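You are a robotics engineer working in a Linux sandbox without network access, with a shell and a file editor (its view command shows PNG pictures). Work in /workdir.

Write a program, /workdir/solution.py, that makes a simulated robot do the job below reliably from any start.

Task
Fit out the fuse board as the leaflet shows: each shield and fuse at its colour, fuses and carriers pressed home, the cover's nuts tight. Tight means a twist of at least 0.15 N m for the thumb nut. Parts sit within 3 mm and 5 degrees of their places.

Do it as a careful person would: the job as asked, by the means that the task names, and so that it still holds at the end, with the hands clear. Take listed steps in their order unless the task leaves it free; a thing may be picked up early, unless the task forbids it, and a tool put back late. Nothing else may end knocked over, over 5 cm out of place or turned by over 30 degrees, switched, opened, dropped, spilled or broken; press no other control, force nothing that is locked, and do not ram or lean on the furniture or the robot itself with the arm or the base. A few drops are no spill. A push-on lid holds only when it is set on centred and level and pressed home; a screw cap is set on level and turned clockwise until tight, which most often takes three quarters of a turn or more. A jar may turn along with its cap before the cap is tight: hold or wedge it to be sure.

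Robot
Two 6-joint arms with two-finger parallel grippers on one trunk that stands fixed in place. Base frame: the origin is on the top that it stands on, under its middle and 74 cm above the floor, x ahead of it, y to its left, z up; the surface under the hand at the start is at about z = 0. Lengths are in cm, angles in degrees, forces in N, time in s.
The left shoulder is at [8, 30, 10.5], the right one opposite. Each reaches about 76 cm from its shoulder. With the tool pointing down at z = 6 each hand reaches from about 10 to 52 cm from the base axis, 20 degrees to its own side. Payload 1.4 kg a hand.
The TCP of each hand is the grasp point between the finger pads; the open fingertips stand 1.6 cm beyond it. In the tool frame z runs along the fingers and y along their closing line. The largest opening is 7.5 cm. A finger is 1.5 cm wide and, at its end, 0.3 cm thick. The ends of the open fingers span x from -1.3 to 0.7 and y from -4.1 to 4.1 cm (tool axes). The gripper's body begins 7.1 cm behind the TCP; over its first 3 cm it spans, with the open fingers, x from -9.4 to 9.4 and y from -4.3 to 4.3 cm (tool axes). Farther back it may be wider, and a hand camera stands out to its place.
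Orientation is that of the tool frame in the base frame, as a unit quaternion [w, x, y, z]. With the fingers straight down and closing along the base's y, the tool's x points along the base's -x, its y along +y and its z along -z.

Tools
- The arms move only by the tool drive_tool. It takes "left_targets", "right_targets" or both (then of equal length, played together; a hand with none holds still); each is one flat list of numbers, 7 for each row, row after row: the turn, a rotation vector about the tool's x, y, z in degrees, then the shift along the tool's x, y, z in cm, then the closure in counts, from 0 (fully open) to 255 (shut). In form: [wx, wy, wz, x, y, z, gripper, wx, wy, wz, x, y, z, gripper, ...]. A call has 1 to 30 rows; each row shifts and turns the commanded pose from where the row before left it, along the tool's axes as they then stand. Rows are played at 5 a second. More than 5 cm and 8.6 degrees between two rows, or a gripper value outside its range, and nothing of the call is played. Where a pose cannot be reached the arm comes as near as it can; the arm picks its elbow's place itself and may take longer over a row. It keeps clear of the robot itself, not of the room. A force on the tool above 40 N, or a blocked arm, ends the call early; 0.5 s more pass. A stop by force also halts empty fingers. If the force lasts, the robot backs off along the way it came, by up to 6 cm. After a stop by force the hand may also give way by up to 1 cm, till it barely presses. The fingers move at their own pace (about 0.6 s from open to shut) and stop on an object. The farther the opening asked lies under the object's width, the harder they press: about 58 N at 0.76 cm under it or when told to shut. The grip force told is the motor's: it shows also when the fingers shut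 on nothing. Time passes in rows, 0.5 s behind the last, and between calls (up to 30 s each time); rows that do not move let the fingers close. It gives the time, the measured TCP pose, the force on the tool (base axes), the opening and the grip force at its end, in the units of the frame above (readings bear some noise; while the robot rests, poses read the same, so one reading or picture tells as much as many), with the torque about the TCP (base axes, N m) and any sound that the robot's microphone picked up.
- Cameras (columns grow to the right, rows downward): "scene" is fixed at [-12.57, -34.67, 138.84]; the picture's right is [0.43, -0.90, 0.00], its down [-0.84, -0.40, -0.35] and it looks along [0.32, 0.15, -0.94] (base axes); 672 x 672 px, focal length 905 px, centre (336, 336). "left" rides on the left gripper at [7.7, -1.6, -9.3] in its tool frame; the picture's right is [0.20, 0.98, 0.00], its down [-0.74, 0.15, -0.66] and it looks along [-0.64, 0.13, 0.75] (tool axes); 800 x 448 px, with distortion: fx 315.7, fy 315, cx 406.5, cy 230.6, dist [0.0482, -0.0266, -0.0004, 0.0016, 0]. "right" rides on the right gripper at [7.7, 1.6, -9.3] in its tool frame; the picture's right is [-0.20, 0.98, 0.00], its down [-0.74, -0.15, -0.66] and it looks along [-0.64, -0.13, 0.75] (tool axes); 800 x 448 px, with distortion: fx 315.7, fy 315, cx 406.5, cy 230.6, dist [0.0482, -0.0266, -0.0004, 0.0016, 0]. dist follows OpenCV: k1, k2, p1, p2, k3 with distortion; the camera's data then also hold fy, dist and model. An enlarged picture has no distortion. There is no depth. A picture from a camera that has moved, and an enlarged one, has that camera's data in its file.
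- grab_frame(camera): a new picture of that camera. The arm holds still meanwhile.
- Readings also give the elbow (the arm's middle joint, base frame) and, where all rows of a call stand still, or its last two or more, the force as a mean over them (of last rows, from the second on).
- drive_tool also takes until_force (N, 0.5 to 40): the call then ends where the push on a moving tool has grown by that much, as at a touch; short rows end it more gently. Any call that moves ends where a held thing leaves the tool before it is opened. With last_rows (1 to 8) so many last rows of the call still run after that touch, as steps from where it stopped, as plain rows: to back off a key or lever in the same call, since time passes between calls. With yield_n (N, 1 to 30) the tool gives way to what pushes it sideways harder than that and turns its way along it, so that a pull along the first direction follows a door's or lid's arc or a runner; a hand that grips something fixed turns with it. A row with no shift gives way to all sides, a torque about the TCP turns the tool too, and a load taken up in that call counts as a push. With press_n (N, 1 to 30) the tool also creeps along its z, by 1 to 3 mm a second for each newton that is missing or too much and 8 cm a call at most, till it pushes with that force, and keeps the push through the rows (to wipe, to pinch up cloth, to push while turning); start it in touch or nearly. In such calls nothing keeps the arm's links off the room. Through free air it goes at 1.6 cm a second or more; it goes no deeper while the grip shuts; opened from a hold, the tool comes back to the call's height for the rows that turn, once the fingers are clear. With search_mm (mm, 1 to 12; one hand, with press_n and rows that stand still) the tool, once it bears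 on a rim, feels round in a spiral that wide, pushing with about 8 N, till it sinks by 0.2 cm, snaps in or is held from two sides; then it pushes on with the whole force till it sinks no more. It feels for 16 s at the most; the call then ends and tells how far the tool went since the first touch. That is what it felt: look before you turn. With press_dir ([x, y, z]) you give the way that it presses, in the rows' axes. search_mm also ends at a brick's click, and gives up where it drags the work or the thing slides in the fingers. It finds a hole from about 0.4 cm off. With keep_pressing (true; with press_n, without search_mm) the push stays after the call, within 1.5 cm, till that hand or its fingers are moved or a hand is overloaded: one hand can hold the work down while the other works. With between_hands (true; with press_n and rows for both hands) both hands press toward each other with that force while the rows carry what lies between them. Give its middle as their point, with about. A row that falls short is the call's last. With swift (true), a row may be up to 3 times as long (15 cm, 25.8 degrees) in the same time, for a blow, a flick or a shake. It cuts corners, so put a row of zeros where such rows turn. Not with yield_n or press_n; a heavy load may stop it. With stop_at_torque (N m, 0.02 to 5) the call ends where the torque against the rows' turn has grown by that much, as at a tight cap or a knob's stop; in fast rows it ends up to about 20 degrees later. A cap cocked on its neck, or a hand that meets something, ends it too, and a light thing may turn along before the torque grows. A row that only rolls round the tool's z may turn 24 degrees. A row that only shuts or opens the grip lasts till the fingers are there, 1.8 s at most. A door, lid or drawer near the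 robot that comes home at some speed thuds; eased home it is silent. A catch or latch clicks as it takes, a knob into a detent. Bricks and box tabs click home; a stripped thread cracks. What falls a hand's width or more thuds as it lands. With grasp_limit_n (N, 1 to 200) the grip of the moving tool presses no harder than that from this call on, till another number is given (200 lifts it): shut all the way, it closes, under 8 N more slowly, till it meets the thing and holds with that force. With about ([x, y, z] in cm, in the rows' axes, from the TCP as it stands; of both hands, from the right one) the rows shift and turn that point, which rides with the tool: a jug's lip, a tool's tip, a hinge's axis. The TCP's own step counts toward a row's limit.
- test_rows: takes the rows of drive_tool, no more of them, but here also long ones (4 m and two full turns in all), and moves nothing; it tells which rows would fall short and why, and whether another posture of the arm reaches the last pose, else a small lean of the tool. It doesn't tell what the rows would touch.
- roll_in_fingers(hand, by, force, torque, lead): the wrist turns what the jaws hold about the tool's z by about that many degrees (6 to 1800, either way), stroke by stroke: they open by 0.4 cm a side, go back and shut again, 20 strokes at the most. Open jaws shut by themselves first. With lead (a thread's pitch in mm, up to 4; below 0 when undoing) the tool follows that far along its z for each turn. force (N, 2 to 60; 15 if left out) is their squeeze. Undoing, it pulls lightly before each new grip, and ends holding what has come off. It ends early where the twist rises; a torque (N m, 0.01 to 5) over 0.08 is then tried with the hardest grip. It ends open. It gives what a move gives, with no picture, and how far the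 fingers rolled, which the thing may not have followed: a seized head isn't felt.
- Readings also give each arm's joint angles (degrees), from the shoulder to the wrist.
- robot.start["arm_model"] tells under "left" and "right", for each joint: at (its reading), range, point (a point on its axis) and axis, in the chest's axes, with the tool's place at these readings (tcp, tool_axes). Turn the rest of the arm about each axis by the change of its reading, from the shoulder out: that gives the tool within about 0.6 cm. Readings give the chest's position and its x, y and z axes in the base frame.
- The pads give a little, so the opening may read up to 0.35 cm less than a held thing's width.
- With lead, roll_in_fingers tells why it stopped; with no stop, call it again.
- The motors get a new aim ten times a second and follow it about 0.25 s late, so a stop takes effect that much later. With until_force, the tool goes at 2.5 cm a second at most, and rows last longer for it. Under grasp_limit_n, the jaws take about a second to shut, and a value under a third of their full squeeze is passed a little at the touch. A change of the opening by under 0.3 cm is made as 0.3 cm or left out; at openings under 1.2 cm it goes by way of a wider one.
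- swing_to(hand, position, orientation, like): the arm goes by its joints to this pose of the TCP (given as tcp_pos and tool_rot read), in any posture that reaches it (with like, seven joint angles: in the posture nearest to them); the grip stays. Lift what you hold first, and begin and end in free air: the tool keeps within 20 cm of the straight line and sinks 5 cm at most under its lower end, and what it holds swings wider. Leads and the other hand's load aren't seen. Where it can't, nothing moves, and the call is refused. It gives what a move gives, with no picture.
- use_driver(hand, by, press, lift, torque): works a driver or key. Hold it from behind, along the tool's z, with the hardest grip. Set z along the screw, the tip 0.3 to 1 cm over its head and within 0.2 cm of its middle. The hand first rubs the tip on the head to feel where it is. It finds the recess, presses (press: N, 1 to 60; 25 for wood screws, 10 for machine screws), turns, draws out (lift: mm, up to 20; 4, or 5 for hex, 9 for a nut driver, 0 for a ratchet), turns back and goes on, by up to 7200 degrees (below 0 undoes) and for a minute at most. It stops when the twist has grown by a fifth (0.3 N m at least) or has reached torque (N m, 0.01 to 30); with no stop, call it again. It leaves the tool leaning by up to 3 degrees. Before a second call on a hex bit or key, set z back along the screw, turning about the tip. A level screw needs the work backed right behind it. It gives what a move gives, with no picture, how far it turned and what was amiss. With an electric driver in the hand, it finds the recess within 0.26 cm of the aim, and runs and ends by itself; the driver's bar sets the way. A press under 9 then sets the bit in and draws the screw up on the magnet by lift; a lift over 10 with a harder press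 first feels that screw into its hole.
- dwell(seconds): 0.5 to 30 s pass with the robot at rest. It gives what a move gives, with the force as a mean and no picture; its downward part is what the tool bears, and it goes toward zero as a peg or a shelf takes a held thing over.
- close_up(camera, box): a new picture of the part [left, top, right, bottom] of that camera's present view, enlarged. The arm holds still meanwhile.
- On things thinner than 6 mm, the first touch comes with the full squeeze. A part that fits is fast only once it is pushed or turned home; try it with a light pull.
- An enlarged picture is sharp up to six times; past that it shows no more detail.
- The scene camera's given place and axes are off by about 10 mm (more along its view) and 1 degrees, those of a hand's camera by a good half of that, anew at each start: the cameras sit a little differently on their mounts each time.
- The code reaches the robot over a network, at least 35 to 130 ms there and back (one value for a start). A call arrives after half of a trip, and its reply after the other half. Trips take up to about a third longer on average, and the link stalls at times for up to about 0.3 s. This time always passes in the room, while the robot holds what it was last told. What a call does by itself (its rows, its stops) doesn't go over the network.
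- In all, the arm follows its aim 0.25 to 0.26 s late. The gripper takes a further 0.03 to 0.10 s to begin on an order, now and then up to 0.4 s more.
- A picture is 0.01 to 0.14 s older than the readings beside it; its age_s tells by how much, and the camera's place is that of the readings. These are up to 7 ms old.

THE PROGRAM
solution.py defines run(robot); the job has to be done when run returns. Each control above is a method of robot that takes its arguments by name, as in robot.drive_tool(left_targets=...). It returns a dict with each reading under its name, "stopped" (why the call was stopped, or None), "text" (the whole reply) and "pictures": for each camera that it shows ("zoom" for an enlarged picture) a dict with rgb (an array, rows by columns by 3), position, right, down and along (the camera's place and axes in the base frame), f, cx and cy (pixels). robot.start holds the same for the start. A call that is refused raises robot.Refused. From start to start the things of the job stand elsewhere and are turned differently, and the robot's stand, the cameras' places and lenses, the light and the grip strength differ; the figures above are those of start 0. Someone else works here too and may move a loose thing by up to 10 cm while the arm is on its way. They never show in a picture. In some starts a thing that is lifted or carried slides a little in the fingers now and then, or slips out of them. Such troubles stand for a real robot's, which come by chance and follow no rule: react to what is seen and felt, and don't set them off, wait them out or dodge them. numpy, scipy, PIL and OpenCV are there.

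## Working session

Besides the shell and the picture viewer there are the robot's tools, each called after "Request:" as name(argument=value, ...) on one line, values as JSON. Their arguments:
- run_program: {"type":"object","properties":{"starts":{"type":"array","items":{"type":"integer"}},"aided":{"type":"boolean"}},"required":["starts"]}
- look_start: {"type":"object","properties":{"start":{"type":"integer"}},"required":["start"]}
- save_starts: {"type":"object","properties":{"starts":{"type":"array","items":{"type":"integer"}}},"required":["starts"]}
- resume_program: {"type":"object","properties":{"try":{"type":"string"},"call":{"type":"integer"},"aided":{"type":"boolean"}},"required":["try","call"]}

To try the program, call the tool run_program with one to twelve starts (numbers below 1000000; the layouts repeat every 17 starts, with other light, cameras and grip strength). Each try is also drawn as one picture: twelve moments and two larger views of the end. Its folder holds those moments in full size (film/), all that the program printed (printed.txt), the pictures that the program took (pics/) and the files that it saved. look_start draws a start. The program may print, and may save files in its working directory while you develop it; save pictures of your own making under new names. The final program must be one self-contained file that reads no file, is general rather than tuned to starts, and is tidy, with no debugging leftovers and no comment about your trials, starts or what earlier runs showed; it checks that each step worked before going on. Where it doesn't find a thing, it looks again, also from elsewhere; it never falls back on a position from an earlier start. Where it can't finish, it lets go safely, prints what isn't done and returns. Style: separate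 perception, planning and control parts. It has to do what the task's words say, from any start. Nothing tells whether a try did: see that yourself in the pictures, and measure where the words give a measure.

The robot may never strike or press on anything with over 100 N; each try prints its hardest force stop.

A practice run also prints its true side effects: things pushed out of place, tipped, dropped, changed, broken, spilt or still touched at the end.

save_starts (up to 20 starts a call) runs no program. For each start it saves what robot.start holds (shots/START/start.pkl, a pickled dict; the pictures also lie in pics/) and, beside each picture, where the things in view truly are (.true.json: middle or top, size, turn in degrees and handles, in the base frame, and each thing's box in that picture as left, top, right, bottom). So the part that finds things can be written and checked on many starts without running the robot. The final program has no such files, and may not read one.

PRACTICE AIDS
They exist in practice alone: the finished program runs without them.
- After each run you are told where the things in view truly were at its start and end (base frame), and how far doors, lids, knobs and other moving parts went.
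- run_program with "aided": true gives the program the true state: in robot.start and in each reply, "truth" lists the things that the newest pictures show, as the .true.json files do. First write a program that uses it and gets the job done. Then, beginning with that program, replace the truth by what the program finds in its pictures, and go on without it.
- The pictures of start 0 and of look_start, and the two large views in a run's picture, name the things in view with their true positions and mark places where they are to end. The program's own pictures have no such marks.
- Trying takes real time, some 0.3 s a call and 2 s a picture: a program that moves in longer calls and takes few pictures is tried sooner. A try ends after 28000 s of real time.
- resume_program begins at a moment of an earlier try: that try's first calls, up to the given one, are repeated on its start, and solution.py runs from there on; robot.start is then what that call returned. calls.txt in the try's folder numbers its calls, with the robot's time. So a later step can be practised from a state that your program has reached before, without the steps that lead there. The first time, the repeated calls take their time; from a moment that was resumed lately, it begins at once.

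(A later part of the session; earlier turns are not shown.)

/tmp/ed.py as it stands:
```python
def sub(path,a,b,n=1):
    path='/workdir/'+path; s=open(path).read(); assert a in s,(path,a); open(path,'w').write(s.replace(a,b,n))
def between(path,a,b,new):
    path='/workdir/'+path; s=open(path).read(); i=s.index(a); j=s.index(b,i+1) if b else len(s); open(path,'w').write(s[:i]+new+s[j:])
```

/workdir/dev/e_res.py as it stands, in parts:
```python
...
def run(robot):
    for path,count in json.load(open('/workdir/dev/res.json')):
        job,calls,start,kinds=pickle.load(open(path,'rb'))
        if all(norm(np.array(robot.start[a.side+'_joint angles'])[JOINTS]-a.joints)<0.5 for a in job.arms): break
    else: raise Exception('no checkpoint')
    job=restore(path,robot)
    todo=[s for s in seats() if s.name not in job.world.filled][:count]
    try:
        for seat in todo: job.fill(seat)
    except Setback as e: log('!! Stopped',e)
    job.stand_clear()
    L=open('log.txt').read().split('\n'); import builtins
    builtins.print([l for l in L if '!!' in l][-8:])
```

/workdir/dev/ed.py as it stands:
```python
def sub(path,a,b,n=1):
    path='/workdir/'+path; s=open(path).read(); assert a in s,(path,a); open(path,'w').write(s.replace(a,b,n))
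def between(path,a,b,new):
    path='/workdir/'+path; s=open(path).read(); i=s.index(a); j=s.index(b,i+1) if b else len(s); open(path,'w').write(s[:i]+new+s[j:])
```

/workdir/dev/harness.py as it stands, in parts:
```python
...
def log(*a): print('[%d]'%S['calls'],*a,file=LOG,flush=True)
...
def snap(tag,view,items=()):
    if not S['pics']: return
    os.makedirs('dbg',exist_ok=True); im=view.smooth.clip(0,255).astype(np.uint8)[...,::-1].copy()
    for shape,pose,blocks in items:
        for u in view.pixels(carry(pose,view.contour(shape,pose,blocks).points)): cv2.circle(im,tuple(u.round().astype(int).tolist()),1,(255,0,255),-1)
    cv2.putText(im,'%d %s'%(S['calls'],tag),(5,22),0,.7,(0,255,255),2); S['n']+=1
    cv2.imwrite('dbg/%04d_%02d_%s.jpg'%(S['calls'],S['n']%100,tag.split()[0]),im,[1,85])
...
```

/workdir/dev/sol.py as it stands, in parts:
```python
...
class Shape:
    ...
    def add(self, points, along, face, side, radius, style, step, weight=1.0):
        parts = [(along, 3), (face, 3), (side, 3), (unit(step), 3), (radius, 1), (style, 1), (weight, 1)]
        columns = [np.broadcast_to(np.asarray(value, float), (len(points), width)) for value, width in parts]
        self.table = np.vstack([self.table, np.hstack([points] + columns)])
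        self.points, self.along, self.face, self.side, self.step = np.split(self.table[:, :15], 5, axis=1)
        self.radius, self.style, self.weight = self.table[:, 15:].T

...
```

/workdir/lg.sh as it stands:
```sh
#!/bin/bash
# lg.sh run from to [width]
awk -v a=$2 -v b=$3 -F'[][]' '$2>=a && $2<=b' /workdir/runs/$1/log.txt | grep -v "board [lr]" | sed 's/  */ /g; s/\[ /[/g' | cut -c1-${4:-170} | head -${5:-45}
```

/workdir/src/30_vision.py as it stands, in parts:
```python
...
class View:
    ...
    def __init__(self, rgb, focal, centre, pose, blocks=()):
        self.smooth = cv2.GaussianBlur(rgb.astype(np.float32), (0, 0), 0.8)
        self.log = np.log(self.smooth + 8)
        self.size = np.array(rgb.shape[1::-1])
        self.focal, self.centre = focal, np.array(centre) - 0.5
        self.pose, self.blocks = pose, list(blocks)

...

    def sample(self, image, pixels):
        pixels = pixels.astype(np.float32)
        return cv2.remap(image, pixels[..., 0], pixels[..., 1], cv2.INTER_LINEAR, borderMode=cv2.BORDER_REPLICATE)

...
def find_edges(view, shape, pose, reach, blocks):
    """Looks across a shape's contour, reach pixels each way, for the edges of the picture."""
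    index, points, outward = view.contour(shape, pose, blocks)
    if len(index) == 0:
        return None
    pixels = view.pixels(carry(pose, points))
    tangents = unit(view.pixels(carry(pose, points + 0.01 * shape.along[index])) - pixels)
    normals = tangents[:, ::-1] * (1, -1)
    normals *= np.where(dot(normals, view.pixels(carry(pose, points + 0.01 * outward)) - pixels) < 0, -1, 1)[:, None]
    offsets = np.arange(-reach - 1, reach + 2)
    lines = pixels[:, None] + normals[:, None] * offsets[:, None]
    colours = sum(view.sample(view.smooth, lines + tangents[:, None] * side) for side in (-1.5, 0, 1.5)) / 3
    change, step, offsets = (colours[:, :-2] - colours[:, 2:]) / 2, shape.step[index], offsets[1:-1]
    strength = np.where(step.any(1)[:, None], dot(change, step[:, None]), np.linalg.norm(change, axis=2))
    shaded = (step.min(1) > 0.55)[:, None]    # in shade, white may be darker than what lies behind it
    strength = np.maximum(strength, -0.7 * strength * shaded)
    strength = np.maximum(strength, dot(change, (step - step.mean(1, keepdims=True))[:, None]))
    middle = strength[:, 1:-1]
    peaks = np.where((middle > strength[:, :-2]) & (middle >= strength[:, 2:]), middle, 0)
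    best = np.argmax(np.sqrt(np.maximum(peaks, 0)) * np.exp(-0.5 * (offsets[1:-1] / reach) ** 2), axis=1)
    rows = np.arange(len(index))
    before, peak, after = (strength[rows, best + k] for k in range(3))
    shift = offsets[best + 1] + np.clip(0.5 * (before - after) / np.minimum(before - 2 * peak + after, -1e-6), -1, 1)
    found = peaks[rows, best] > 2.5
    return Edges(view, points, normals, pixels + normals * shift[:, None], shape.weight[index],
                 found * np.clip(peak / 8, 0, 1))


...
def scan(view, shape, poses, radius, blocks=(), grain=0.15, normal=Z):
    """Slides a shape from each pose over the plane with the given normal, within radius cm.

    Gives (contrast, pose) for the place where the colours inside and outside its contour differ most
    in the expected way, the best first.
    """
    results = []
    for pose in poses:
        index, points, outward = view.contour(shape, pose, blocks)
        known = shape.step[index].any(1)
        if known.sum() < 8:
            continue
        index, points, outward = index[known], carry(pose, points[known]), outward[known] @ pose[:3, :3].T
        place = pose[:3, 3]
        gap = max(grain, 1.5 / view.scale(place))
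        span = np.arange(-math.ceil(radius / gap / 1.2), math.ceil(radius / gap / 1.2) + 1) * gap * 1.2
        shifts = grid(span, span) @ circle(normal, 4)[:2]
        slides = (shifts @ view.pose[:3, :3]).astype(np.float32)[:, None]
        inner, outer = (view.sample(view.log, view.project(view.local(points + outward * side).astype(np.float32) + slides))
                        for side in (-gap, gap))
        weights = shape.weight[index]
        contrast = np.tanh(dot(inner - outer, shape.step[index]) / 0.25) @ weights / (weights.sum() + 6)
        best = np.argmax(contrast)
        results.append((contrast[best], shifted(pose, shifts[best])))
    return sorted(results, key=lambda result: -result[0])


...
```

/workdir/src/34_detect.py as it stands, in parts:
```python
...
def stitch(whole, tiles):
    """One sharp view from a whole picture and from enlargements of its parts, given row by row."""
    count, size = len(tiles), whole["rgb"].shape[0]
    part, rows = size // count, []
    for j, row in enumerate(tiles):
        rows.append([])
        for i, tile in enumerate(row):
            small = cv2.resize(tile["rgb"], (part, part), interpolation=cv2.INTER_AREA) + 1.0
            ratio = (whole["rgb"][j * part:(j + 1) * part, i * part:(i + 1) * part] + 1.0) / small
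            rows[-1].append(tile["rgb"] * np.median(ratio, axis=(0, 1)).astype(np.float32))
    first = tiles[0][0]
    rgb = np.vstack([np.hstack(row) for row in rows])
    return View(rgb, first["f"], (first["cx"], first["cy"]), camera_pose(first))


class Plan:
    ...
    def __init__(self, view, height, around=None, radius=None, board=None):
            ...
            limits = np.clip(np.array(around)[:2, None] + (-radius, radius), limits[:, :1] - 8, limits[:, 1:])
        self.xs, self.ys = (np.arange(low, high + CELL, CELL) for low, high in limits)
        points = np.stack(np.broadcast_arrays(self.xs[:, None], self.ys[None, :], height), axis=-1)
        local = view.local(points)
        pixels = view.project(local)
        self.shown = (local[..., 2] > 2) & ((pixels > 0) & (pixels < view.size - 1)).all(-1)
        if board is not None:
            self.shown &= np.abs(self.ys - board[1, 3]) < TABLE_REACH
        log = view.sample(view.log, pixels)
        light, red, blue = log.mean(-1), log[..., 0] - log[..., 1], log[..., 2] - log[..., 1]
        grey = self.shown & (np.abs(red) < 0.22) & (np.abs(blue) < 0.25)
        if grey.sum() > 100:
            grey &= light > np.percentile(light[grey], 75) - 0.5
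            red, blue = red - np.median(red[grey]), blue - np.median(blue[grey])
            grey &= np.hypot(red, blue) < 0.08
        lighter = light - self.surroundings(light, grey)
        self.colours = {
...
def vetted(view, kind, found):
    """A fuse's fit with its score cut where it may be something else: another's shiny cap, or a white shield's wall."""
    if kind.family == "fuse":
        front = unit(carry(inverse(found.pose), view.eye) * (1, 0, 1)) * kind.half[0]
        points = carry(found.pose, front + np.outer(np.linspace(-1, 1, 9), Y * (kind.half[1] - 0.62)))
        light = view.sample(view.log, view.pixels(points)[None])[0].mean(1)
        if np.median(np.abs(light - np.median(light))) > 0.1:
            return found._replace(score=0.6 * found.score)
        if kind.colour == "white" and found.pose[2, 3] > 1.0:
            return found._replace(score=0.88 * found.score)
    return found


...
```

Request:
run_program(starts=[100,101,111,112,113,114,115,116,117,118,119,120], aided=true)

```text
start 100: the program did not end by itself; ended at 32 s after 38 calls; force stops 0; side effects: none; picture: runs/062_start100/film.png
truly, at the start (base frame, cm): white fuse shield middle [44.7, 56.2, 0.5], turned -86.0 degrees; blue fuse shield middle [48.4, 41.3, 0.5], turned -132.0 degrees; red fuse shield middle [49.8, 74.4, 0.5], turned -4.0 degrees; green fuse shield middle [36.2, 59.1, 0.5], turned -58.0 degrees; fuse cover middle [47.4, 1.8, 2.6], turned 128.0 degrees; white cartridge fuse middle [34.6, 57.0, 1.3], turned -137.0 degrees; blue cartridge fuse middle [37.9, 47.4, 0.5], turned 126.0 degrees; red cartridge fuse middle [20.7, 64.8, 0.6], turned -124.0 degrees; green cartridge fuse middle [25.3, 53.1, 0.8], turned -166.0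 degrees; fuse carrier middle [14.0, 25.0, 1.6], turned 38.0 degrees; fuse carrier middle [17.1, 7.2, 1.6], turned -135.0 degrees; fuse carrier middle [32.8, 4.9, 1.6], turned -126.0 degrees; fuse carrier middle [10.1, 3.3, 1.6], turned 28.0 degrees; thumb nut middle [37.8, 67.4, 0.7], turned -38.0 degrees; thumb nut middle [12.6, 59.8, 0.7], turned -70.0 degrees; fuse rest middle [21.0, 53.9, 1.2], turned -71.0 degrees
truly, at the end (base frame, cm): white fuse shield middle [44.7, 56.2, 0.5], turned -86.0 degrees; blue fuse shield middle [48.4, 41.3, 0.5], turned -132.0 degrees; red fuse shield middle [49.8, 74.4, 0.5], turned -4.0 degrees; green fuse shield middle [36.2, 59.1, 0.5], turned -58.0 degrees; fuse cover middle [47.4, 1.8, 2.6], turned 128.0 degrees; white cartridge fuse middle [34.6, 57.0, 1.3], turned -137.0 degrees; blue cartridge fuse middle [37.9, 47.4, 0.5], turned 126.0 degrees; red cartridge fuse middle [20.7, 64.8, 0.6], turned -124.0 degrees; green cartridge fuse middle [25.3, 53.1, 0.8], turned -166.0 degrees; fuse carrier middle [14.0, 25.0, 1.6], turned 38.0 degrees; fuse carrier middle [17.1, 7.2, 1.6], turned -135.0 degrees; fuse carrier middle [32.8, 4.9, 1.6], turned -126.0 degrees; fuse carrier middle [10.1, 3.3, 1.6], turned 28.0 degrees; thumb nut middle [37.8, 67.4, 0.7], turned -38.0 degrees; thumb nut middle [12.6, 59.8, 0.7], turned -70.0 degrees; fuse rest middle [21.0, 53.9, 1.2], turned -71.0 degrees

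start 101: the program ran to its end; ended at 2083 s after 1633 calls; force stops 0; side effects: none; picture: runs/062_start101/film.png
truly, at the start (base frame, cm): white fuse shield middle [51.6, 3.0, 0.5], turned 85.0 degrees; blue fuse shield middle [37.9, -13.6, 0.5], turned -110.0 degrees; red fuse shield middle [36.1, 13.2, 0.5], turned -10.0 degrees; green fuse shield middle [38.1, -3.8, 0.5], turned -77.0 degrees; fuse cover middle [55.1, -55.4, 2.6], turned -18.0 degrees; white cartridge fuse middle [30.8, 0.4, 0.3], turned 161.0 degrees; blue cartridge fuse middle [17.0, -20.5, 0.5], turned -32.0 degrees; red cartridge fuse middle [13.7, -0.2, 0.6], turned -37.0 degrees; green cartridge fuse middle [32.1, -1.9, 0.8], turned -22.0 degrees; fuse carrier middle [11.8, -46.1, 1.6], turned 88.0 degrees; fuse carrier middle [34.6, -53.8, 1.6], turned 104.0 degrees; fuse carrier middle [41.4, -53.2, 1.6], turned -18.0 degrees; fuse carrier middle [8.0, -59.8, 1.6], turned -144.0 degrees; thumb nut middle [38.7, 20.2, 0.7], turned 167.0 degrees; thumb nut middle [16.6, 15.2, 0.7], turned 16.0 degrees; fuse board leaflet middle [52.9, -23.2, 13.3], turned -89.0 degrees
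truly, at the end (base frame, cm): white fuse shield middle [32.6, -24.8, 4.7], turned 90.0 degrees; red fuse shield middle [32.5, -31.7, 4.7], turned -90.0 degrees; green fuse shield middle [32.5, -35.1, 4.7], turned 90.0 degrees; fuse cover middle [32.6, -29.9, 8.3], turned -90.0 degrees; fuse carrier middle [32.5, -35.1, 6.8], turned 90.0 degrees; fuse carrier middle [32.5, -31.7, 6.8], turned 90.0 degrees; fuse carrier middle [32.5, -28.3, 6.8], turned -90.0 degrees; fuse carrier middle [32.5, -24.9, 6.9], turned -90.0 degrees; thumb nut middle [32.5, -38.3, 9.8], turned 121.0 degrees; thumb nut middle [32.5, -21.7, 9.8], turned -62.0 degrees
2 setbacks; [1633] !! The fuse board is fitted out.

start 111: the program ran to its end; ended at 524 s after 431 calls; force stops 0; side effects: none; picture: runs/062_start111/film.png
truly, at the start (base frame, cm): white fuse shield middle [46.6, 39.5, 0.5], turned 18.0 degrees; blue fuse shield middle [42.3, 30.9, 0.5], turned -71.0 degrees; red fuse shield middle [43.1, 48.4, 0.5], turned -178.0 degrees; green fuse shield middle [38.2, 41.5, 0.5], turned -6.0 degrees; fuse cover middle [38.0, -18.5, 2.6], turned 117.0 degrees; white cartridge fuse middle [23.7, 45.4, 0.3], turned 135.0 degrees; blue cartridge fuse middle [20.1, 23.1, 0.5], turned -171.0 degrees; green cartridge fuse middle [31.4, 34.8, 0.8], turned -130.0 degrees; fuse carrier middle [24.5, -14.5, 1.6], turned -6.0 degrees; fuse carrier middle [26.5, -22.7, 1.6], turned 174.0 degrees; fuse carrier middle [7.9, -15.5, 1.6], turned 83.0 degrees; fuse carrier middle [30.1, -43.4, 1.6], turned 36.0 degrees; thumb nut middle [28.2, 49.6, 0.7], turned -150.0 degrees; thumb nut middle [14.1, 35.3, 0.7], turned -70.0 degrees; fuse rest middle [26.0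, 35.0, 1.2], turned -90.0 degrees; fuse board leaflet middle [61.9, -3.1, 13.3], turned -75.0 degrees
truly, at the end (base frame, cm): white fuse shield middle [32.6, 15.1, 4.7], turned -90.0 degrees; blue fuse shield middle [32.5, 11.7, 4.7], turned 90.0 degrees; red fuse shield middle [32.5, 8.4, 4.7], turned 90.0 degrees; green fuse shield middle [32.5, 5.0, 4.7], turned -90.0 degrees; fuse cover middle [38.0, -18.5, 2.6], turned 117.0 degrees; white cartridge fuse middle [32.0, 13.3, 5.5], turned -102.0 degrees; blue cartridge fuse middle [20.1, 23.1, 0.5], turned -171.0 degrees; red cartridge fuse middle [13.7, 45.5, 0.6], turned -56.0 degrees; green cartridge fuse middle [31.4, 34.8, 0.8], turned -130.0 degrees; fuse carrier middle [24.5, -14.5, 1.6], turned -6.0 degrees; fuse carrier middle [26.5, -22.7, 1.6], turned 174.0 degrees; fuse carrier middle [7.9, -15.5, 1.6], turned 83.0 degrees; fuse carrier middle [30.1, -43.4, 1.6], turned 36.0 degrees; thumb nut middle [28.2, 49.6, 0.7], turned -150.0 degrees; thumb nut middle [14.1, 35.3, 0.7], turned -70.0 degrees; fuse rest middle [26.0, 35.0, 1.2], turned -90.0 degrees
6 setbacks; [431] !! Not done: white fuse, blue fuse, red fuse, green fuse, white carrier, blue carrier, red carrier, green carrier, cover, left nut, right nut

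start 112: the program did not end by itself; ended at 31 s after 38 calls; force stops 0; side effects: none; picture: runs/062_start112/film.png
truly, at the start (base frame, cm): white fuse shield middle [30.7, 3.3, 0.5], turned -81.0 degrees; blue fuse shield middle [43.4, -22.1, 0.5], turned -31.0 degrees; red fuse shield middle [41.9, 5.6, 0.5], turned -60.0 degrees; green fuse shield middle [46.3, -2.6, 0.5], turned 69.0 degrees; fuse cover middle [41.1, -59.8, 2.6], turned -63.0 degrees; white cartridge fuse middle [39.2, -9.7, 0.3], turned 71.0 degrees; blue cartridge fuse middle [36.3, -13.2, 0.5], turned -71.0 degrees; red cartridge fuse middle [23.6, -3.8, 1.9], turned -106.0 degrees; green cartridge fuse middle [32.2, -2.8, 0.8], turned -64.0 degrees; fuse carrier middle [12.4, -47.1, 1.6], turned 81.0 degrees; fuse carrier middle [9.7, -57.3, 1.6], turned 103.0 degrees; fuse carrier middle [25.9, -64.9, 1.6], turned -33.0 degrees; fuse carrier middle [26.6, -78.1, 1.6], turned -124.0 degrees; thumb nut middle [30.8, 8.2, 0.7], turned -121.0 degrees; fuse board leaflet middle [62.9, -40.1, 13.3], turned -83.0 degrees; fuse rest middle [22.2, -9.0, 1.2], turned -106.0 degrees
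truly, at the end (base frame, cm): white fuse shield middle [30.7, 3.3, 0.5], turned -81.0 degrees; blue fuse shield middle [43.4, -22.1, 0.5], turned -31.0 degrees; red fuse shield middle [41.9, 5.6, 0.5], turned -60.0 degrees; green fuse shield middle [46.3, -2.6, 0.5], turned 69.0 degrees; fuse cover middle [41.1, -59.8, 2.6], turned -63.0 degrees; white cartridge fuse middle [39.2, -9.7, 0.3], turned 71.0 degrees; blue cartridge fuse middle [36.3, -13.2, 0.5], turned -71.0 degrees; red cartridge fuse middle [23.6, -3.8, 1.9], turned -106.0 degrees; green cartridge fuse middle [32.2, -2.8, 0.8], turned -64.0 degrees; fuse carrier middle [12.4, -47.1, 1.6], turned 81.0 degrees; fuse carrier middle [9.7, -57.3, 1.6], turned 103.0 degrees; fuse carrier middle [25.9, -64.9, 1.6], turned -33.0 degrees; fuse carrier middle [26.6, -78.1, 1.6], turned -124.0 degrees; thumb nut middle [22.2, 13.0, 0.7], turned 5.0 degrees; thumb nut middle [30.8, 8.2, 0.7], turned -121.0 degrees; fuse rest middle [22.2, -9.0, 1.2], turned -106.0 degrees

start 113: the program ran to its end; ended at 571 s after 472 calls; force stops 0; side effects: none; picture: runs/062_start113/film.png
truly, at the start (base frame, cm): white fuse shield middle [38.4, 60.3, 0.5], turned -81.0 degrees; blue fuse shield middle [37.5, 47.8, 0.5], turned -155.0 degrees; red fuse shield middle [45.2, 66.9, 0.5], turned 128.0 degrees; green fuse shield middle [40.9, 54.5, 0.5], turned -75.0 degrees; fuse cover middle [39.5, 1.7, 2.6], turned 144.0 degrees; white cartridge fuse middle [6.9, 48.8, 0.3], turned -149.0 degrees; blue cartridge fuse middle [18.3, 42.5, 0.5], turned 127.0 degrees; red cartridge fuse middle [31.5, 61.8, 0.6], turned -172.0 degrees; green cartridge fuse middle [20.2, 53.2, 0.8],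 turned -179.0 degrees; fuse carrier middle [13.8, 22.7, 1.6], turned -158.0 degrees; fuse carrier middle [8.3, 9.8, 1.6], turned -35.0 degrees; fuse carrier middle [14.9, 5.8, 1.6], turned -125.0 degrees; fuse carrier middle [23.5, -12.3, 1.6], turned -67.0 degrees; thumb nut middle [38.7, 75.1, 0.7], turned -141.0 degrees; thumb nut middle [31.9, 70.2, 0.7], turned -39.0 degrees; fuse rest middle [26.0, 55.0, 1.2], turned -90.0 degrees
truly, at the end (base frame, cm): white fuse shield middle [32.4, 35.1, 4.7], turned 90.0 degrees; blue fuse shield middle [32.5, 31.7, 4.7], turned 90.0 degrees; red fuse shield middle [32.6, 28.2, 4.7], turned -90.0 degrees; green fuse shield middle [32.6, 24.9, 4.7], turned 90.0 degrees; fuse cover middle [39.5, 1.7, 2.6], turned 144.0 degrees; white cartridge fuse middle [32.4, 35.1, 6.5], turned 90.0 degrees; blue cartridge fuse middle [18.3, 42.5, 0.5], turned 127.0 degrees; red cartridge fuse middle [31.5, 61.8, 0.6], turned -172.0 degrees; green cartridge fuse middle [20.2, 53.2, 0.8], turned -179.0 degrees; fuse carrier middle [13.8, 22.7, 1.6], turned -158.0 degrees; fuse carrier middle [8.3, 9.8, 1.6], turned -35.0 degrees; fuse carrier middle [14.9, 5.8, 1.6], turned -125.0 degrees; fuse carrier middle [23.5, -12.3, 1.6], turned -67.0 degrees; thumb nut middle [38.7, 75.1, 0.7], turned -141.0 degrees; thumb nut middle [31.9, 70.2, 0.7], turned -39.0 degrees; fuse rest middle [26.0, 55.0, 1.2], turned -90.0 degrees
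7 setbacks; [472] !! Not done: blue fuse, red fuse, green fuse, white carrier, blue carrier, red carrier, green carrier, cover, left nut, right nut

start 114: the program ran to its end; ended at 721 s after 600 calls; force stops 0; side effects: none; picture: runs/062_start114/film.png
truly, at the start (base frame, cm): white fuse shield middle [45.9, 29.0, 0.5], turned 134.0 degrees; blue fuse shield middle [40.8, 16.8, 0.5], turned -113.0 degrees; red fuse shield middle [38.4, 40.8, 0.5], turned -106.0 degrees; green fuse shield middle [41.6, 22.6, 0.5], turned -95.0 degrees; fuse cover middle [48.1, -30.6, 2.6], turned -10.0 degrees; white cartridge fuse middle [45.1, 35.9, 0.3], turned -157.0 degrees; blue cartridge fuse middle [28.6, 17.8, 0.5], turned -24.0 degrees; red cartridge fuse middle [39.9, 30.5, 0.6], turned 38.0 degrees; green cartridge fuse middle [22.7, 22.4, 2.1], turned -91.0 degrees; fuse carrier middle [31.5, -24.5, 1.6], turned -95.0 degrees; fuse carrier middle [12.2, -18.3, 1.6], turned -158.0 degrees; fuse carrier middle [29.9, -37.0, 1.6], turned -87.0 degrees; fuse carrier middle [17.1, -44.5, 1.6], turned -84.0 degrees; thumb nut middle [21.6, 36.1, 0.7], turned 68.0 degrees; fuse rest middle [22.8, 24.2, 1.2], turned -91.0 degrees; fuse board leaflet middle [63.7, 1.4, 13.3], turned -84.0 degrees
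truly, at the end (base frame, cm): white fuse shield middle [32.5, 5.1, 4.7], turned 91.0 degrees; blue fuse shield middle [32.5, 1.8, 4.7], turned 90.0 degrees; red fuse shield middle [32.4, -1.6, 4.7], turned 90.0 degrees; green fuse shield middle [32.5, -5.1, 4.7], turned 90.0 degrees; fuse cover middle [48.1, -30.6, 2.6], turned -10.0 degrees; white cartridge fuse middle [32.5, 5.1, 6.5], turned 90.0 degrees; blue cartridge fuse middle [32.5, 1.7, 6.7], turned -90.0 degrees; red cartridge fuse middle [23.5, 4.2, 0.6], turned -36.0 degrees; green cartridge fuse middle [22.7, 22.4, 2.1], turned -91.0 degrees; fuse carrier middle [31.5, -24.5, 1.6], turned -95.0 degrees; fuse carrier middle [12.2, -18.3, 1.6], turned -158.0 degrees; fuse carrier middle [29.9, -37.0, 1.6], turned -87.0 degrees; fuse carrier middle [17.1, -44.5, 1.6], turned -84.0 degrees; thumb nut middle [25.8, 49.9, 0.7], turned -134.0 degrees; thumb nut middle [21.6, 36.1, 0.7], turned 68.0 degrees; fuse rest middle [22.8, 24.2, 1.2], turned -91.0 degrees
5 setbacks; [600] !! Not done: red fuse, green fuse, white carrier, blue carrier, red carrier, green carrier, cover, left nut, right nut

start 115: the program ran to its end; ended at 2026 s after 1546 calls; force stops 0; side effects: none; picture: runs/062_start115/film.png
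truly, at the start (base frame, cm): white fuse shield middle [34.3, -2.3, 0.5], turned 114.0 degrees; blue fuse shield middle [38.8, -13.6, 0.5], turned -92.0 degrees; red fuse shield middle [44.2, 5.6, 0.5], turned -83.0 degrees; green fuse shield middle [43.0, -3.3, 0.5], turned 97.0 degrees; fuse cover middle [34.9, -62.8, 2.6], turned -91.0 degrees; white cartridge fuse middle [41.7, -8.2, 0.3], turned 40.0 degrees; blue cartridge fuse middle [11.5, -7.9, 0.5], turned 126.0 degrees; red cartridge fuse middle [21.2, 8.4, 0.6], turned 73.0 degrees; green cartridge fuse middle [31.4, -8.0, 0.8], turned -23.0 degrees; fuse carrier middle [12.4, -43.4, 1.6], turned -162.0 degrees; fuse carrier middle [17.8, -54.8, 1.6], turned -13.0 degrees; fuse carrier middle [24.3, -58.7, 1.6], turned -12.0 degrees; fuse carrier middle [26.5, -73.0, 1.6], turned 113.0 degrees; thumb nut middle [33.1, 22.3, 0.7], turned 140.0 degrees; thumb nut middle [18.4, 13.0, 0.7], turned 28.0 degrees; fuse board leaflet middle [58.6, -38.3, 13.3], turned -107.0 degrees
truly, at the end (base frame, cm): blue fuse shield middle [32.5, -28.4, 4.7], turned 90.0 degrees; red fuse shield middle [32.5, -31.7, 4.7], turned -90.0 degrees; green fuse shield middle [32.5, -35.1, 4.7], turned -90.0 degrees; fuse cover middle [32.6, -29.9, 8.3], turned -90.0 degrees; fuse carrier middle [32.5, -35.1, 6.8], turned 89.0 degrees; fuse carrier middle [32.5, -28.3, 6.8], turned -90.0 degrees; fuse carrier middle [32.5, -24.9, 6.8], turned -90.0 degrees; fuse carrier middle [32.5, -31.7, 6.8], turned 90.0 degrees; thumb nut middle [32.5, -38.3, 9.8], turned -133.0 degrees; thumb nut middle [32.5, -21.7, 9.8], turned -53.0 degrees
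1 setbacks; [1546] !! The fuse board is fitted out.

start 116: the program ran to its end; ended at 2096 s after 1569 calls; force stops 0; side effects: none; picture: runs/062_start116/film.png
truly, at the start (base frame, cm): white fuse shield middle [46.3, 39.1, 0.5], turned -109.0 degrees; blue fuse shield middle [31.6, 36.7, 0.5], turned -91.0 degrees; red fuse shield middle [44.8, 50.9, 0.5], turned -143.0 degrees; green fuse shield middle [36.6, 48.1, 0.5], turned -74.0 degrees; fuse cover middle [40.2, -10.0, 2.6], turned 96.0 degrees; white cartridge fuse middle [34.8, 48.6, 1.3], turned 3.0 degrees; blue cartridge fuse middle [21.9, 28.2, 0.5], turned 79.0 degrees; red cartridge fuse middle [44.4, 40.0, 1.6], turned 22.0 degrees; green cartridge fuse middle [22.6, 48.3, 1.5], turned -65.0 degrees; fuse carrier middle [19.5, 9.7, 1.6], turned -38.0 degrees; fuse carrier middle [9.4, -2.7, 1.6], turned -165.0 degrees; fuse carrier middle [19.7, -11.1, 1.6], turned -78.0 degrees; fuse carrier middle [21.0, -23.3, 1.6], turned 39.0 degrees; thumb nut middle [17.1, 56.0, 0.7], turned -157.0 degrees; fuse rest middle [26.1, 49.1, 1.2], turned -76.0 degrees; fuse board leaflet middle [59.7, 7.6, 13.3], turned -96.0 degrees
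truly, at the end (base frame, cm): white fuse shield middle [32.4, 25.0, 4.7], turned 90.0 degrees; blue fuse shield middle [32.6, 21.7, 4.7], turned -90.0 degrees; red fuse shield middle [32.5, 18.3, 4.7], turned 90.0 degrees; green fuse shield middle [32.5, 15.0, 4.7], turned 90.0 degrees; fuse cover middle [32.5, 19.9, 8.3], turned 90.0 degrees; white cartridge fuse middle [32.5, 25.1, 6.5], turned -90.0 degrees; red cartridge fuse middle [32.5, 18.3, 6.8], turned -90.0 degrees; green cartridge fuse middle [32.5, 14.9, 7.0], turned 90.0 degrees; fuse carrier middle [32.5, 25.1, 6.8], turned 90.0 degrees; fuse carrier middle [32.5, 18.3, 6.8], turned -90.0 degrees; fuse carrier middle [32.5, 21.7, 6.8], turned -90.0 degrees; fuse carrier middle [32.5, 14.9, 6.8], turned 90.0 degrees; thumb nut middle [32.5, 28.3, 9.8], turned -83.0 degrees; thumb nut middle [32.5, 11.7, 9.8], turned -115.0 degrees; fuse rest middle [26.1, 49.1, 1.2], turned -76.0 degrees
1 setbacks; [1569] !! The fuse board is fitted out.

start 117: the program did not end by itself; ended at 48 s after 44 calls; force stops 0; side effects: none; picture: runs/062_start117/film.png
truly, at the start (base frame, cm): white fuse shield middle [44.7, 56.2, 0.5], turned -86.0 degrees; blue fuse shield middle [48.4, 41.3, 0.5], turned -132.0 degrees; red fuse shield middle [49.8, 74.4, 0.5], turned -4.0 degrees; green fuse shield middle [36.2, 59.1, 0.5], turned -58.0 degrees; fuse cover middle [47.4, 1.8, 2.6], turned 128.0 degrees; white cartridge fuse middle [34.6, 57.0, 1.3], turned -137.0 degrees; blue cartridge fuse middle [37.9, 47.4, 0.5], turned 126.0 degrees; red cartridge fuse middle [20.7, 64.8, 0.6], turned -124.0 degrees; green cartridge fuse middle [25.3, 53.1, 0.8], turned -166.0 degrees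; fuse carrier middle [14.0, 25.0, 1.6], turned 38.0 degrees; fuse carrier middle [17.1, 7.2, 1.6], turned -135.0 degrees; fuse carrier middle [32.8, 4.9, 1.6], turned -126.0 degrees; fuse carrier middle [10.1, 3.3, 1.6], turned 28.0 degrees; thumb nut middle [37.8, 67.4, 0.7], turned -38.0 degrees; thumb nut middle [12.6, 59.8, 0.7], turned -70.0 degrees; fuse rest middle [21.0, 53.9, 1.2], turned -71.0 degrees
truly, at the end (base frame, cm): white fuse shield middle [44.7, 56.2, 0.5], turned -86.0 degrees; blue fuse shield middle [48.4, 41.3, 0.5], turned -132.0 degrees; red fuse shield middle [49.8, 74.4, 0.5], turned -4.0 degrees; green fuse shield middle [36.2, 59.1, 0.5], turned -58.0 degrees; fuse cover middle [47.4, 1.8, 2.6], turned 128.0 degrees; white cartridge fuse middle [34.6, 57.0, 1.3], turned -137.0 degrees; blue cartridge fuse middle [37.9, 47.4, 0.5], turned 126.0 degrees; red cartridge fuse middle [20.7, 64.8, 0.6], turned -124.0 degrees; green cartridge fuse middle [25.3, 53.1, 0.8], turned -166.0 degrees; fuse carrier middle [17.1, 7.2, 1.6], turned -135.0 degrees; fuse carrier middle [32.8, 4.9, 1.6], turned -126.0 degrees; fuse carrier middle [10.1, 3.3, 1.6], turned 28.0 degrees; thumb nut middle [37.8, 67.4, 0.7], turned -38.0 degrees; thumb nut middle [12.6, 59.8, 0.7], turned -70.0 degrees; fuse rest middle [21.0, 53.9, 1.2], turned -71.0 degrees; fuse board leaflet middle [63.8, 34.6, 13.3], turned -90.0 degrees

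start 118: the program ran to its end; ended at 2104 s after 1620 calls; force stops 0; side effects: none; picture: runs/062_start118/film.png
truly, at the start (base frame, cm): white fuse shield middle [51.6, 3.0, 0.5], turned 85.0 degrees; blue fuse shield middle [37.9, -13.6, 0.5], turned -110.0 degrees; red fuse shield middle [36.1, 13.2, 0.5], turned -10.0 degrees; green fuse shield middle [38.1, -3.8, 0.5], turned -77.0 degrees; fuse cover middle [55.1, -55.4, 2.6], turned -18.0 degrees; blue cartridge fuse middle [17.0, -20.5, 0.5], turned -32.0 degrees; red cartridge fuse middle [13.7, -0.2, 0.6], turned -37.0 degrees; green cartridge fuse middle [32.1, -1.9, 0.8], turned -22.0 degrees; fuse carrier middle [11.8, -46.1, 1.6], turned 88.0 degrees; fuse carrier middle [34.6, -53.8, 1.6], turned 104.0 degrees; fuse carrier middle [41.4, -53.2, 1.6], turned -18.0 degrees; fuse carrier middle [8.0, -59.8, 1.6], turned -144.0 degrees; thumb nut middle [38.7, 20.2, 0.7], turned 167.0 degrees; fuse board leaflet middle [52.9, -23.2, 13.3], turned -89.0 degrees; fuse rest middle [27.1, -6.7, 1.2], turned -84.0 degrees
truly, at the end (base frame, cm): white fuse shield middle [32.6, -25.0, 4.7], turned -90.0 degrees; red fuse shield middle [32.6, -31.7, 4.7], turned 90.0 degrees; green fuse shield middle [32.5, -35.1, 4.7], turned 90.0 degrees; fuse cover middle [32.6, -30.0, 8.3], turned 90.0 degrees; fuse carrier middle [32.5, -35.1, 6.8], turned 90.0 degrees; fuse carrier middle [32.5, -24.9, 6.9], turned 90.0 degrees; fuse carrier middle [32.5, -31.7, 6.8], turned -90.0 degrees; fuse carrier middle [32.5, -28.3, 6.8], turned -90.0 degrees; thumb nut middle [32.5, -38.3, 9.8], turned 88.0 degrees; thumb nut middle [32.5, -21.7, 9.8], turned 101.0 degrees; large burner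 cap middle [21.5, 83.0, 0.6], turned -90.0 degrees; small flame ring middle [30.5, 82.5, 0.6], turned -90.0 degrees; large burner base middle [39.5, 82.5, 1.2], turned -90.0 degrees
1 setbacks; [1620] !! The fuse board is fitted out.

start 119: the program ran to its end; ended at 2044 s after 1542 calls; force stops 0; side effects: none; picture: runs/062_start119/film.png
truly, at the start (base frame, cm): white fuse shield middle [58.0, 8.9, 0.5], turned -147.0 degrees; blue fuse shield middle [41.4, 16.0, 0.5], turned 178.0 degrees; red fuse shield middle [39.6, 28.8, 0.5], turned -10.0 degrees; green fuse shield middle [46.2, 7.9, 0.5], turned -134.0 degrees; fuse cover middle [37.6, -43.1, 2.6], turned -67.0 degrees; white cartridge fuse middle [36.3, 10.3, 0.3], turned -61.0 degrees; blue cartridge fuse middle [23.4, 13.6, 0.5], turned 46.0 degrees; red cartridge fuse middle [13.7, 6.6, 1.9], turned -72.0 degrees; green cartridge fuse middle [15.9, -0.3, 2.1], turned -72.0 degrees; fuse carrier middle [16.3, -21.5, 1.6], turned -162.0 degrees; fuse carrier middle [22.5, -35.8, 1.6], turned -54.0 degrees; fuse carrier middle [21.8, -42.5, 1.6], turned 97.0 degrees; fuse carrier middle [20.1, -49.6, 1.6], turned -111.0 degrees; thumb nut middle [18.5, 25.1, 0.7], turned 136.0 degrees; thumb nut middle [11.6, 23.8, 0.7], turned -113.0 degrees; fuse board leaflet middle [61.1, -21.4, 13.3], turned -80.0 degrees
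truly, at the end (base frame, cm): white fuse shield middle [32.5, -4.9, 4.7], turned 90.0 degrees; blue fuse shield middle [32.4, -8.2, 4.7], turned 90.0 degrees; red fuse shield middle [32.5, -11.7, 4.7], turned -90.0 degrees; green fuse shield middle [32.6, -15.0, 4.7], turned -90.0 degrees; fuse cover middle [32.6, -10.1, 8.3], turned -90.0 degrees; white cartridge fuse middle [32.5, -4.9, 6.4], turned 90.0 degrees; fuse carrier middle [32.5, -15.1, 6.8], turned 90.0 degrees; fuse carrier middle [32.5, -11.7, 6.8], turned 90.0 degrees; fuse carrier middle [32.5, -4.9, 6.8], turned -90.0 degrees; fuse carrier middle [32.5, -8.3, 6.8], turned 90.0 degrees; thumb nut middle [32.5, -1.7, 9.8], turned -4.0 degrees; thumb nut middle [32.5, -18.3, 9.8], turned -135.0 degrees
0 setbacks; [1542] !! The fuse board is fitted out.

start 120: the program did not end by itself; ended at 48 s after 45 calls; force stops 0; side effects: none; picture: runs/062_start120/film.png
truly, at the start (base frame, cm): white fuse shield middle [42.6, 10.2, 0.5], turned -86.0 degrees; blue fuse shield middle [34.9, -2.0, 0.5], turned 43.0 degrees; red fuse shield middle [50.5, 12.5, 0.5], turned -61.0 degrees; green fuse shield middle [33.3, 6.9, 0.5], turned -78.0 degrees; fuse cover middle [46.2, -58.4, 2.6], turned 81.0 degrees; white cartridge fuse middle [41.5, 3.0, 0.3], turned -107.0 degrees; blue cartridge fuse middle [13.8, -1.8, 0.5], turned 152.0 degrees; red cartridge fuse middle [34.3, 15.0, 0.6], turned -24.0 degrees; green cartridge fuse middle [17.9, 7.2, 0.8], turned 84.0 degrees; fuse carrier middle [19.4, -34.0, 1.6], turned -138.0 degrees; fuse carrier middle [22.1, -51.1, 1.6], turned 168.0 degrees; fuse carrier middle [29.5, -49.5, 1.6], turned -128.0 degrees; fuse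 carrier middle [14.8, -59.7, 1.6], turned -39.0 degrees; thumb nut middle [42.1, 26.5, 0.7], turned 63.0 degrees; thumb nut middle [10.6, 14.1, 0.7], turned 119.0 degrees; fuse board leaflet middle [62.6, -23.6, 13.3], turned -80.0 degrees
truly, at the end (base frame, cm): white fuse shield middle [42.6, 10.2, 0.5], turned -86.0 degrees; blue fuse shield middle [34.9, -2.0, 0.5], turned 43.0 degrees; red fuse shield middle [50.5, 12.5, 0.5], turned -61.0 degrees; green fuse shield middle [33.3, 6.9, 0.5], turned -78.0 degrees; fuse cover middle [46.2, -58.4, 2.6], turned 81.0 degrees; white cartridge fuse middle [41.5, 3.0, 0.3], turned -107.0 degrees; blue cartridge fuse middle [13.8, -1.8, 0.5], turned 152.0 degrees; red cartridge fuse middle [34.3, 15.0, 0.6], turned -24.0 degrees; green cartridge fuse middle [17.9, 7.2, 0.8], turned 84.0 degrees; fuse carrier middle [19.4, -34.0, 1.6], turned -138.0 degrees; fuse carrier middle [29.5, -49.5, 1.6], turned -128.0 degrees; fuse carrier middle [14.8, -59.7, 1.6], turned -39.0 degrees; thumb nut middle [42.1, 26.5, 0.7], turned 63.0 degrees; thumb nut middle [10.6, 14.1, 0.7], turned 119.0 degrees; fuse rest middle [26.0, 5.0, 1.2], turned -90.0 degrees; fuse board leaflet middle [62.6, -23.6, 13.3], turned -80.0 degrees
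```

```bash
cd /workdir; for s in 100 112 117 120; do echo "-- $s"; tail -5 runs/062_start$s/printed.txt | cut -c1-200; tail -3 runs/062_start$s/log.txt | cut -c1-200; done; grep '!!' runs/062_start11[134]/log.txt | cut -c1-170
```

```text
-- 100
-- 112
-- 117
-- 120
[44]    board r 0.93 [ 32.2  -20.42  -0.28] slope 0.3 yaw -92.9 off [ 0.   -0.   -0.    0.01  0.01 -0.  ] B [ 32.22 -20.54 -92.62]
runs/062_start111/log.txt:[299] !! Trying again: the left arm stopped: stopped in row 3 (left hand): the held thing left the tool; the commanded pose is now the measured 
runs/062_start111/log.txt:[307] !! Trying again: no hand can take the white fuse
runs/062_start111/log.txt:[354] !! Trying again: the white fuse isn't where it was
runs/062_start111/log.txt:[367] !! Trying again: the white fuse isn't where it was
runs/062_start111/log.txt:[372] !! Trying again: no hand can take the white fuse
runs/062_start111/log.txt:[430] !! Trying again: no hand can take the white fuse
runs/062_start111/log.txt:[430] !! Stopped: the white fuse couldn't be fitted
runs/062_start111/log.txt:[431] !! Not done: white fuse, blue fuse, red fuse, green fuse, white carrier, blue carrier, red carrier, green carrier, cover, left nut, right 
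runs/062_start113/log.txt:[119] !! Trying again: the blue fuse isn't where it was
runs/062_start113/log.txt:[406] !! Trying again: no hand can take the blue fuse
runs/062_start113/log.txt:[420] !! Trying again: the blue fuse isn't where it was
runs/062_start113/log.txt:[442] !! Trying again: the fingers didn't get hold of the blue fuse
runs/062_start113/log.txt:[443] !! Trying again: no hand can take the blue fuse
runs/062_start113/log.txt:[457] !! Trying again: the blue fuse isn't where it was
runs/062_start113/log.txt:[471] !! Trying again: the blue fuse isn't where it was
runs/062_start113/log.txt:[471] !! Stopped: the blue fuse couldn't be fitted
runs/062_start113/log.txt:[472] !! Not done: blue fuse, red fuse, green fuse, white carrier, blue carrier, red carrier, green carrier, cover, left nut, right nut
runs/062_start114/log.txt:[530] !! Trying again: the red fuse has gone
runs/062_start114/log.txt:[545] !! Trying again: the fingers didn't get hold of the red fuse
runs/062_start114/log.txt:[554] !! Trying again: the right arm can't reach along a line
runs/062_start114/log.txt:[572] !! Trying again: the fingers didn't get hold of the red fuse
runs/062_start114/log.txt:[596] !! Trying again: the fingers didn't get hold of the red fuse
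runs/062_start114/log.txt:[596] !! Stopped: the red fuse couldn't be fitted
runs/062_start114/log.txt:[600] !! Not done: red fuse, green fuse, white carrier, blue carrier, red carrier, green carrier, cover, left nut, right nut
```

```bash
cd /workdir && for s in 100 120; do ls -la runs/062_start$s | head -20; cat runs/062_start$s/printed.txt | head; tail -3 runs/062_start$s/calls.txt | cut -c1-200; done; free -m; nproc
```

```text
total 916
drwxr-xr-x   4 agent agent   4096 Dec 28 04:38 .
drwxr-xr-x 119 agent agent   4096 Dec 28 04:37 ..
-rw-r--r--   1 agent agent    731 Jan  1  1970 calls.txt
drwxr-xr-x   2 agent agent   4096 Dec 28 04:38 film
-rw-r--r--   1 agent agent 908231 Jan  1  1970 film.png
-rw-r--r--   1 agent agent   2498 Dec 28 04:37 lag.pkl
-rw-r--r--   1 agent agent      0 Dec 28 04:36 log.txt
drwxr-xr-x   2 agent agent   4096 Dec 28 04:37 pics
-rw-r--r--   1 agent agent      0 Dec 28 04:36 printed.txt
-rw-r--r--   1 agent agent    895 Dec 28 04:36 solution.py
36 31.3 s close_up
37 31.5 s close_up
38 31.6 s close_up
total 1648
drwxr-xr-x   5 agent agent    4096 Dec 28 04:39 .
drwxr-xr-x 119 agent agent    4096 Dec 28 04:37 ..
-rw-r--r--   1 agent agent     873 Jan  1  1970 calls.txt
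drwxr-xr-x   2 agent agent    4096 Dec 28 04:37 dbg
drwxr-xr-x   2 agent agent    4096 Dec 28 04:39 film
-rw-r--r--   1 agent agent 1158289 Jan  1  1970 film.png
-rw-r--r--   1 agent agent  483824 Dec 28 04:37 fits.pkl
-rw-r--r--   1 agent agent    4382 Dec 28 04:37 lag.pkl
-rw-r--r--   1 agent agent     131 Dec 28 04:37 log.txt
drwxr-xr-x   2 agent agent    4096 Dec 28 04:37 pics
-rw-r--r--   1 agent agent       0 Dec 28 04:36 printed.txt
-rw-r--r--   1 agent agent     895 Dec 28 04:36 solution.py
43 43.6 s drive_tool
44 43.7 s close_up
45 48.2 s drive_tool
               total        used        free      shared  buff/cache   available
Mem:            3984         412        2841          13         992        3572
Swap:              0           0           0
2
```

```bash
cd /workdir && grep -n "\.smooth\|\.log\b\|\.sample(" src/*.py dev/*.py | grep -v "^dev/[a-df-gi-z]" | cut -c1-170; python3 - <<'P'
import sys; sys.path.insert(0,'/workdir/dev')
from ed import *
f='src/30_vision.py'
sub(f,"""        self.smooth = cv2.GaussianBlur(rgb.astype(np.float32), (0, 0), 0.8)
        self.log = np.log(self.smooth + 8)
""","""        self.log = np.add(rgb, 8, dtype=np.float32)
        np.log(cv2.GaussianBlur(self.log, (0, 0), 0.8, dst=self.log), out=self.log)
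""")
sub(f,"""    def sample(self, image, pixels):
        pixels = pixels.astype(np.float32)
        return cv2.remap(image, pixels""","""    def sample(self, pixels):
        \"\"\"The logarithm of the colour at some pixels.\"\"\"
        pixels = pixels.astype(np.float32)
        return cv2.remap(self.log, pixels""")
sub(f,"sum(view.sample(view.smooth, lines + tangents[:, None] * side) for","sum(np.exp(view.sample(lines + tangents[:, None] * side)) for")
sub(f,"view.sample(view.log, view.project","view.sample(view.project")
f='src/34_detect.py'
sub(f,"view.sample(view.log, pixels)","view.sample(pixels)")
sub(f,"view.sample(view.log, view.pixels","view.sample(view.pixels")
sub(f,"""rows[-1].append(tile["rgb"] * np.median(ratio, axis=(0, 1)).astype(np.float32))""","""rows[-1].append(cv2.transform(tile["rgb"], np.diag(np.median(ratio, axis=(0, 1)))))""")
sub('dev/harness.py',"im=view.smooth.clip(0,255).astype(np.uint8)[...,::-1].copy()","im=np.ascontiguousarray(view.raw[...,::-1])")
P
ls runs/062_start120/pics | head -50 | tr '\n' ' '
```

```text
src/30_vision.py:22:        self.smooth = cv2.GaussianBlur(rgb.astype(np.float32), (0, 0), 0.8)
src/30_vision.py:23:        self.log = np.log(self.smooth + 8)
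src/30_vision.py:91:    colours = sum(view.sample(view.smooth, lines + tangents[:, None] * side) for side in (-1.5, 0, 1.5)) / 3
src/30_vision.py:166:        inner, outer = (view.sample(view.log, view.project(view.local(points + outward * side).astype(np.float32) + slides))
src/34_detect.py:43:        log = view.sample(view.log, pixels)
src/34_detect.py:122:        light = view.sample(view.log, view.pixels(points)[None])[0].mean(1)
dev/e_survey.py:21:            log['fing'].append((a.side,v.smooth.astype(np.uint8),v.focal,v.centre,a.opening,inverse(a.kin.pose(a.joints))@v.told))
dev/harness.py:25:    os.makedirs('dbg',exist_ok=True); im=view.smooth.clip(0,255).astype(np.uint8)[...,::-1].copy()
000_left.json 000_left.png 000_right.json 000_right.png 000_scene.json 000_scene.png 005_zoom.json 005_zoom.png 007_zoom.json 007_zoom.png 009_zoom.json 009_zoom.png 014_zoom.json 014_zoom.png 016_zoom.json 016_zoom.png 018_zoom.json 018_zoom.png 019_scene.json 019_scene.png 020_zoom.json 020_zoom.png 021_zoom.json 021_zoom.png 022_zoom.json 022_zoom.png 023_zoom.json 023_zoom.png 024_zoom.json 024_zoom.png 025_zoom.json 025_zoom.png 026_zoom.json 026_zoom.png 027_zoom.json 027_zoom.png 028_zoom.json 028_zoom.png 032_scene.json 032_scene.png 033_zoom.json 033_zoom.png 034_zoom.json 034_zoom.png 035_zoom.json 035_zoom.png 036_zoom.json 036_zoom.png 037_zoom.json 037_zoom.png 
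```

```bash
cd /workdir && ./lg.sh 062_start111 262 375 190 44
```

```text
[269] lower 0.10 z 6.08 F [0.1 -0.2 0.6] w 5.2
[274] seated l 0.71 [32.89 5.21 4.66] slope 2.2 yaw -89.4 
[274] >> seated green shield [-0. -0.02 -0.07 1.81 -1.21 0.05] [([32.5, 5.0, 4.7], -90.0, 0, [4.2, 5.2])]
[274] checkpoint greenshield
[274] == white fuse t 0
[274] choose white fuse [23.59 45.47 0.32] left cost 0.0 open 3.9 skew 0 lean 0 direct
[279] observe 0.6s 
[280] thing l 0.82 [23.85 45.49 0.06] slope 1.9 yaw 134.3 white fuse -> [23.94 45.43 0.32] 0 135 0.81
[283] thing l 0.95 [23.89 45.49 0.05] slope 3.3 yaw 133.4 white fuse -> [24.01 45.39 0.32] 0 135 0.80
[289] lower 1.29 z 1.41 F [-0.6 0.2 9.6] w 3.85
[294] shut z 1.96 F [-0.13 -0.27 -0.09] w 2.2
[296] held l 0.75 [23.84 45.02 2.57] slope 0.4 yaw 135.0 grip [0.02 -0.43 1.76 0. -0.03 -0. ] w 2.20
[299] .. drive_tool sound: None stopped: stopped in row 3 (left hand): the held thing left the tool; the commanded pose is now the measured one [-1.5, 2.1, 0.8] [0.0, -0.6, -0.2]
[299] !! Trying again: the left arm stopped: stopped in row 3 (left hand): the held thing left the tool; the commanded pose is now the measured one
[304] observe 0.5s 
[305] observe 1.9s 
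[306] observe 0.1s white fuse [58.2, 18.0, 0.3] 0.62
[307] observe 0.0s 
[307] !! Trying again: no hand can take the white fuse
[319] observe 4.2s 
[331] observe 1.7s 
[343] observe 3.6s 
[347] observe 0.5s red fuse [13.5, 45.7, 0.6] 0.85
[348] observe 0.4s white fuse [46.4, 15.7, 0.5] 0.68
[349] observe 0.2s 
[350] observe 0.2s 
[350] choose white fuse [46.42 15.74 0.52] left cost 2.9 open 1.6 skew 0 lean 0 relay
[353] observe 0.0s 
[354] thing l 0.45 [48.42 14.58 1.08] slope 55.1 yaw -120.5 white fuse -> [46.42 15.74 0.52] 10 165 0.68
[354] !! Trying again: the white fuse isn't where it was
[356] observe 0.1s white fuse [20.2, 5.5, 0.8] 0.74
[357] observe 1.4s white fuse [20.2, 5.5, 0.8] 0.20
[358] observe 0.0s 
[359] observe 0.0s 
[362] observe 1.8s white fuse [28.4, 11.5, 4.6] 0.78
[362] observe 2.8s white fuse [30.4, 14.3, 7.2] 0.73
[362] observe 2.8s white fuse [31.7, 15.3, 8.9] 0.66
[363] observe 1.9s 
[363] observe 2.9s 
[363] observe 2.9s 
[363] choose white fuse [31.7 15.32 8.92] left cost 0.7 open 2.2 skew 0 lean 8 relay
[366] observe 0.2s 
[367] thing l 0.85 [31.53 15.77 10.17] slope 52.5 yaw 73.6 white fuse -> [31.7 15.32 8.92] 57 68 0.66
[367] !! Trying again: the white fuse isn't where it was
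```

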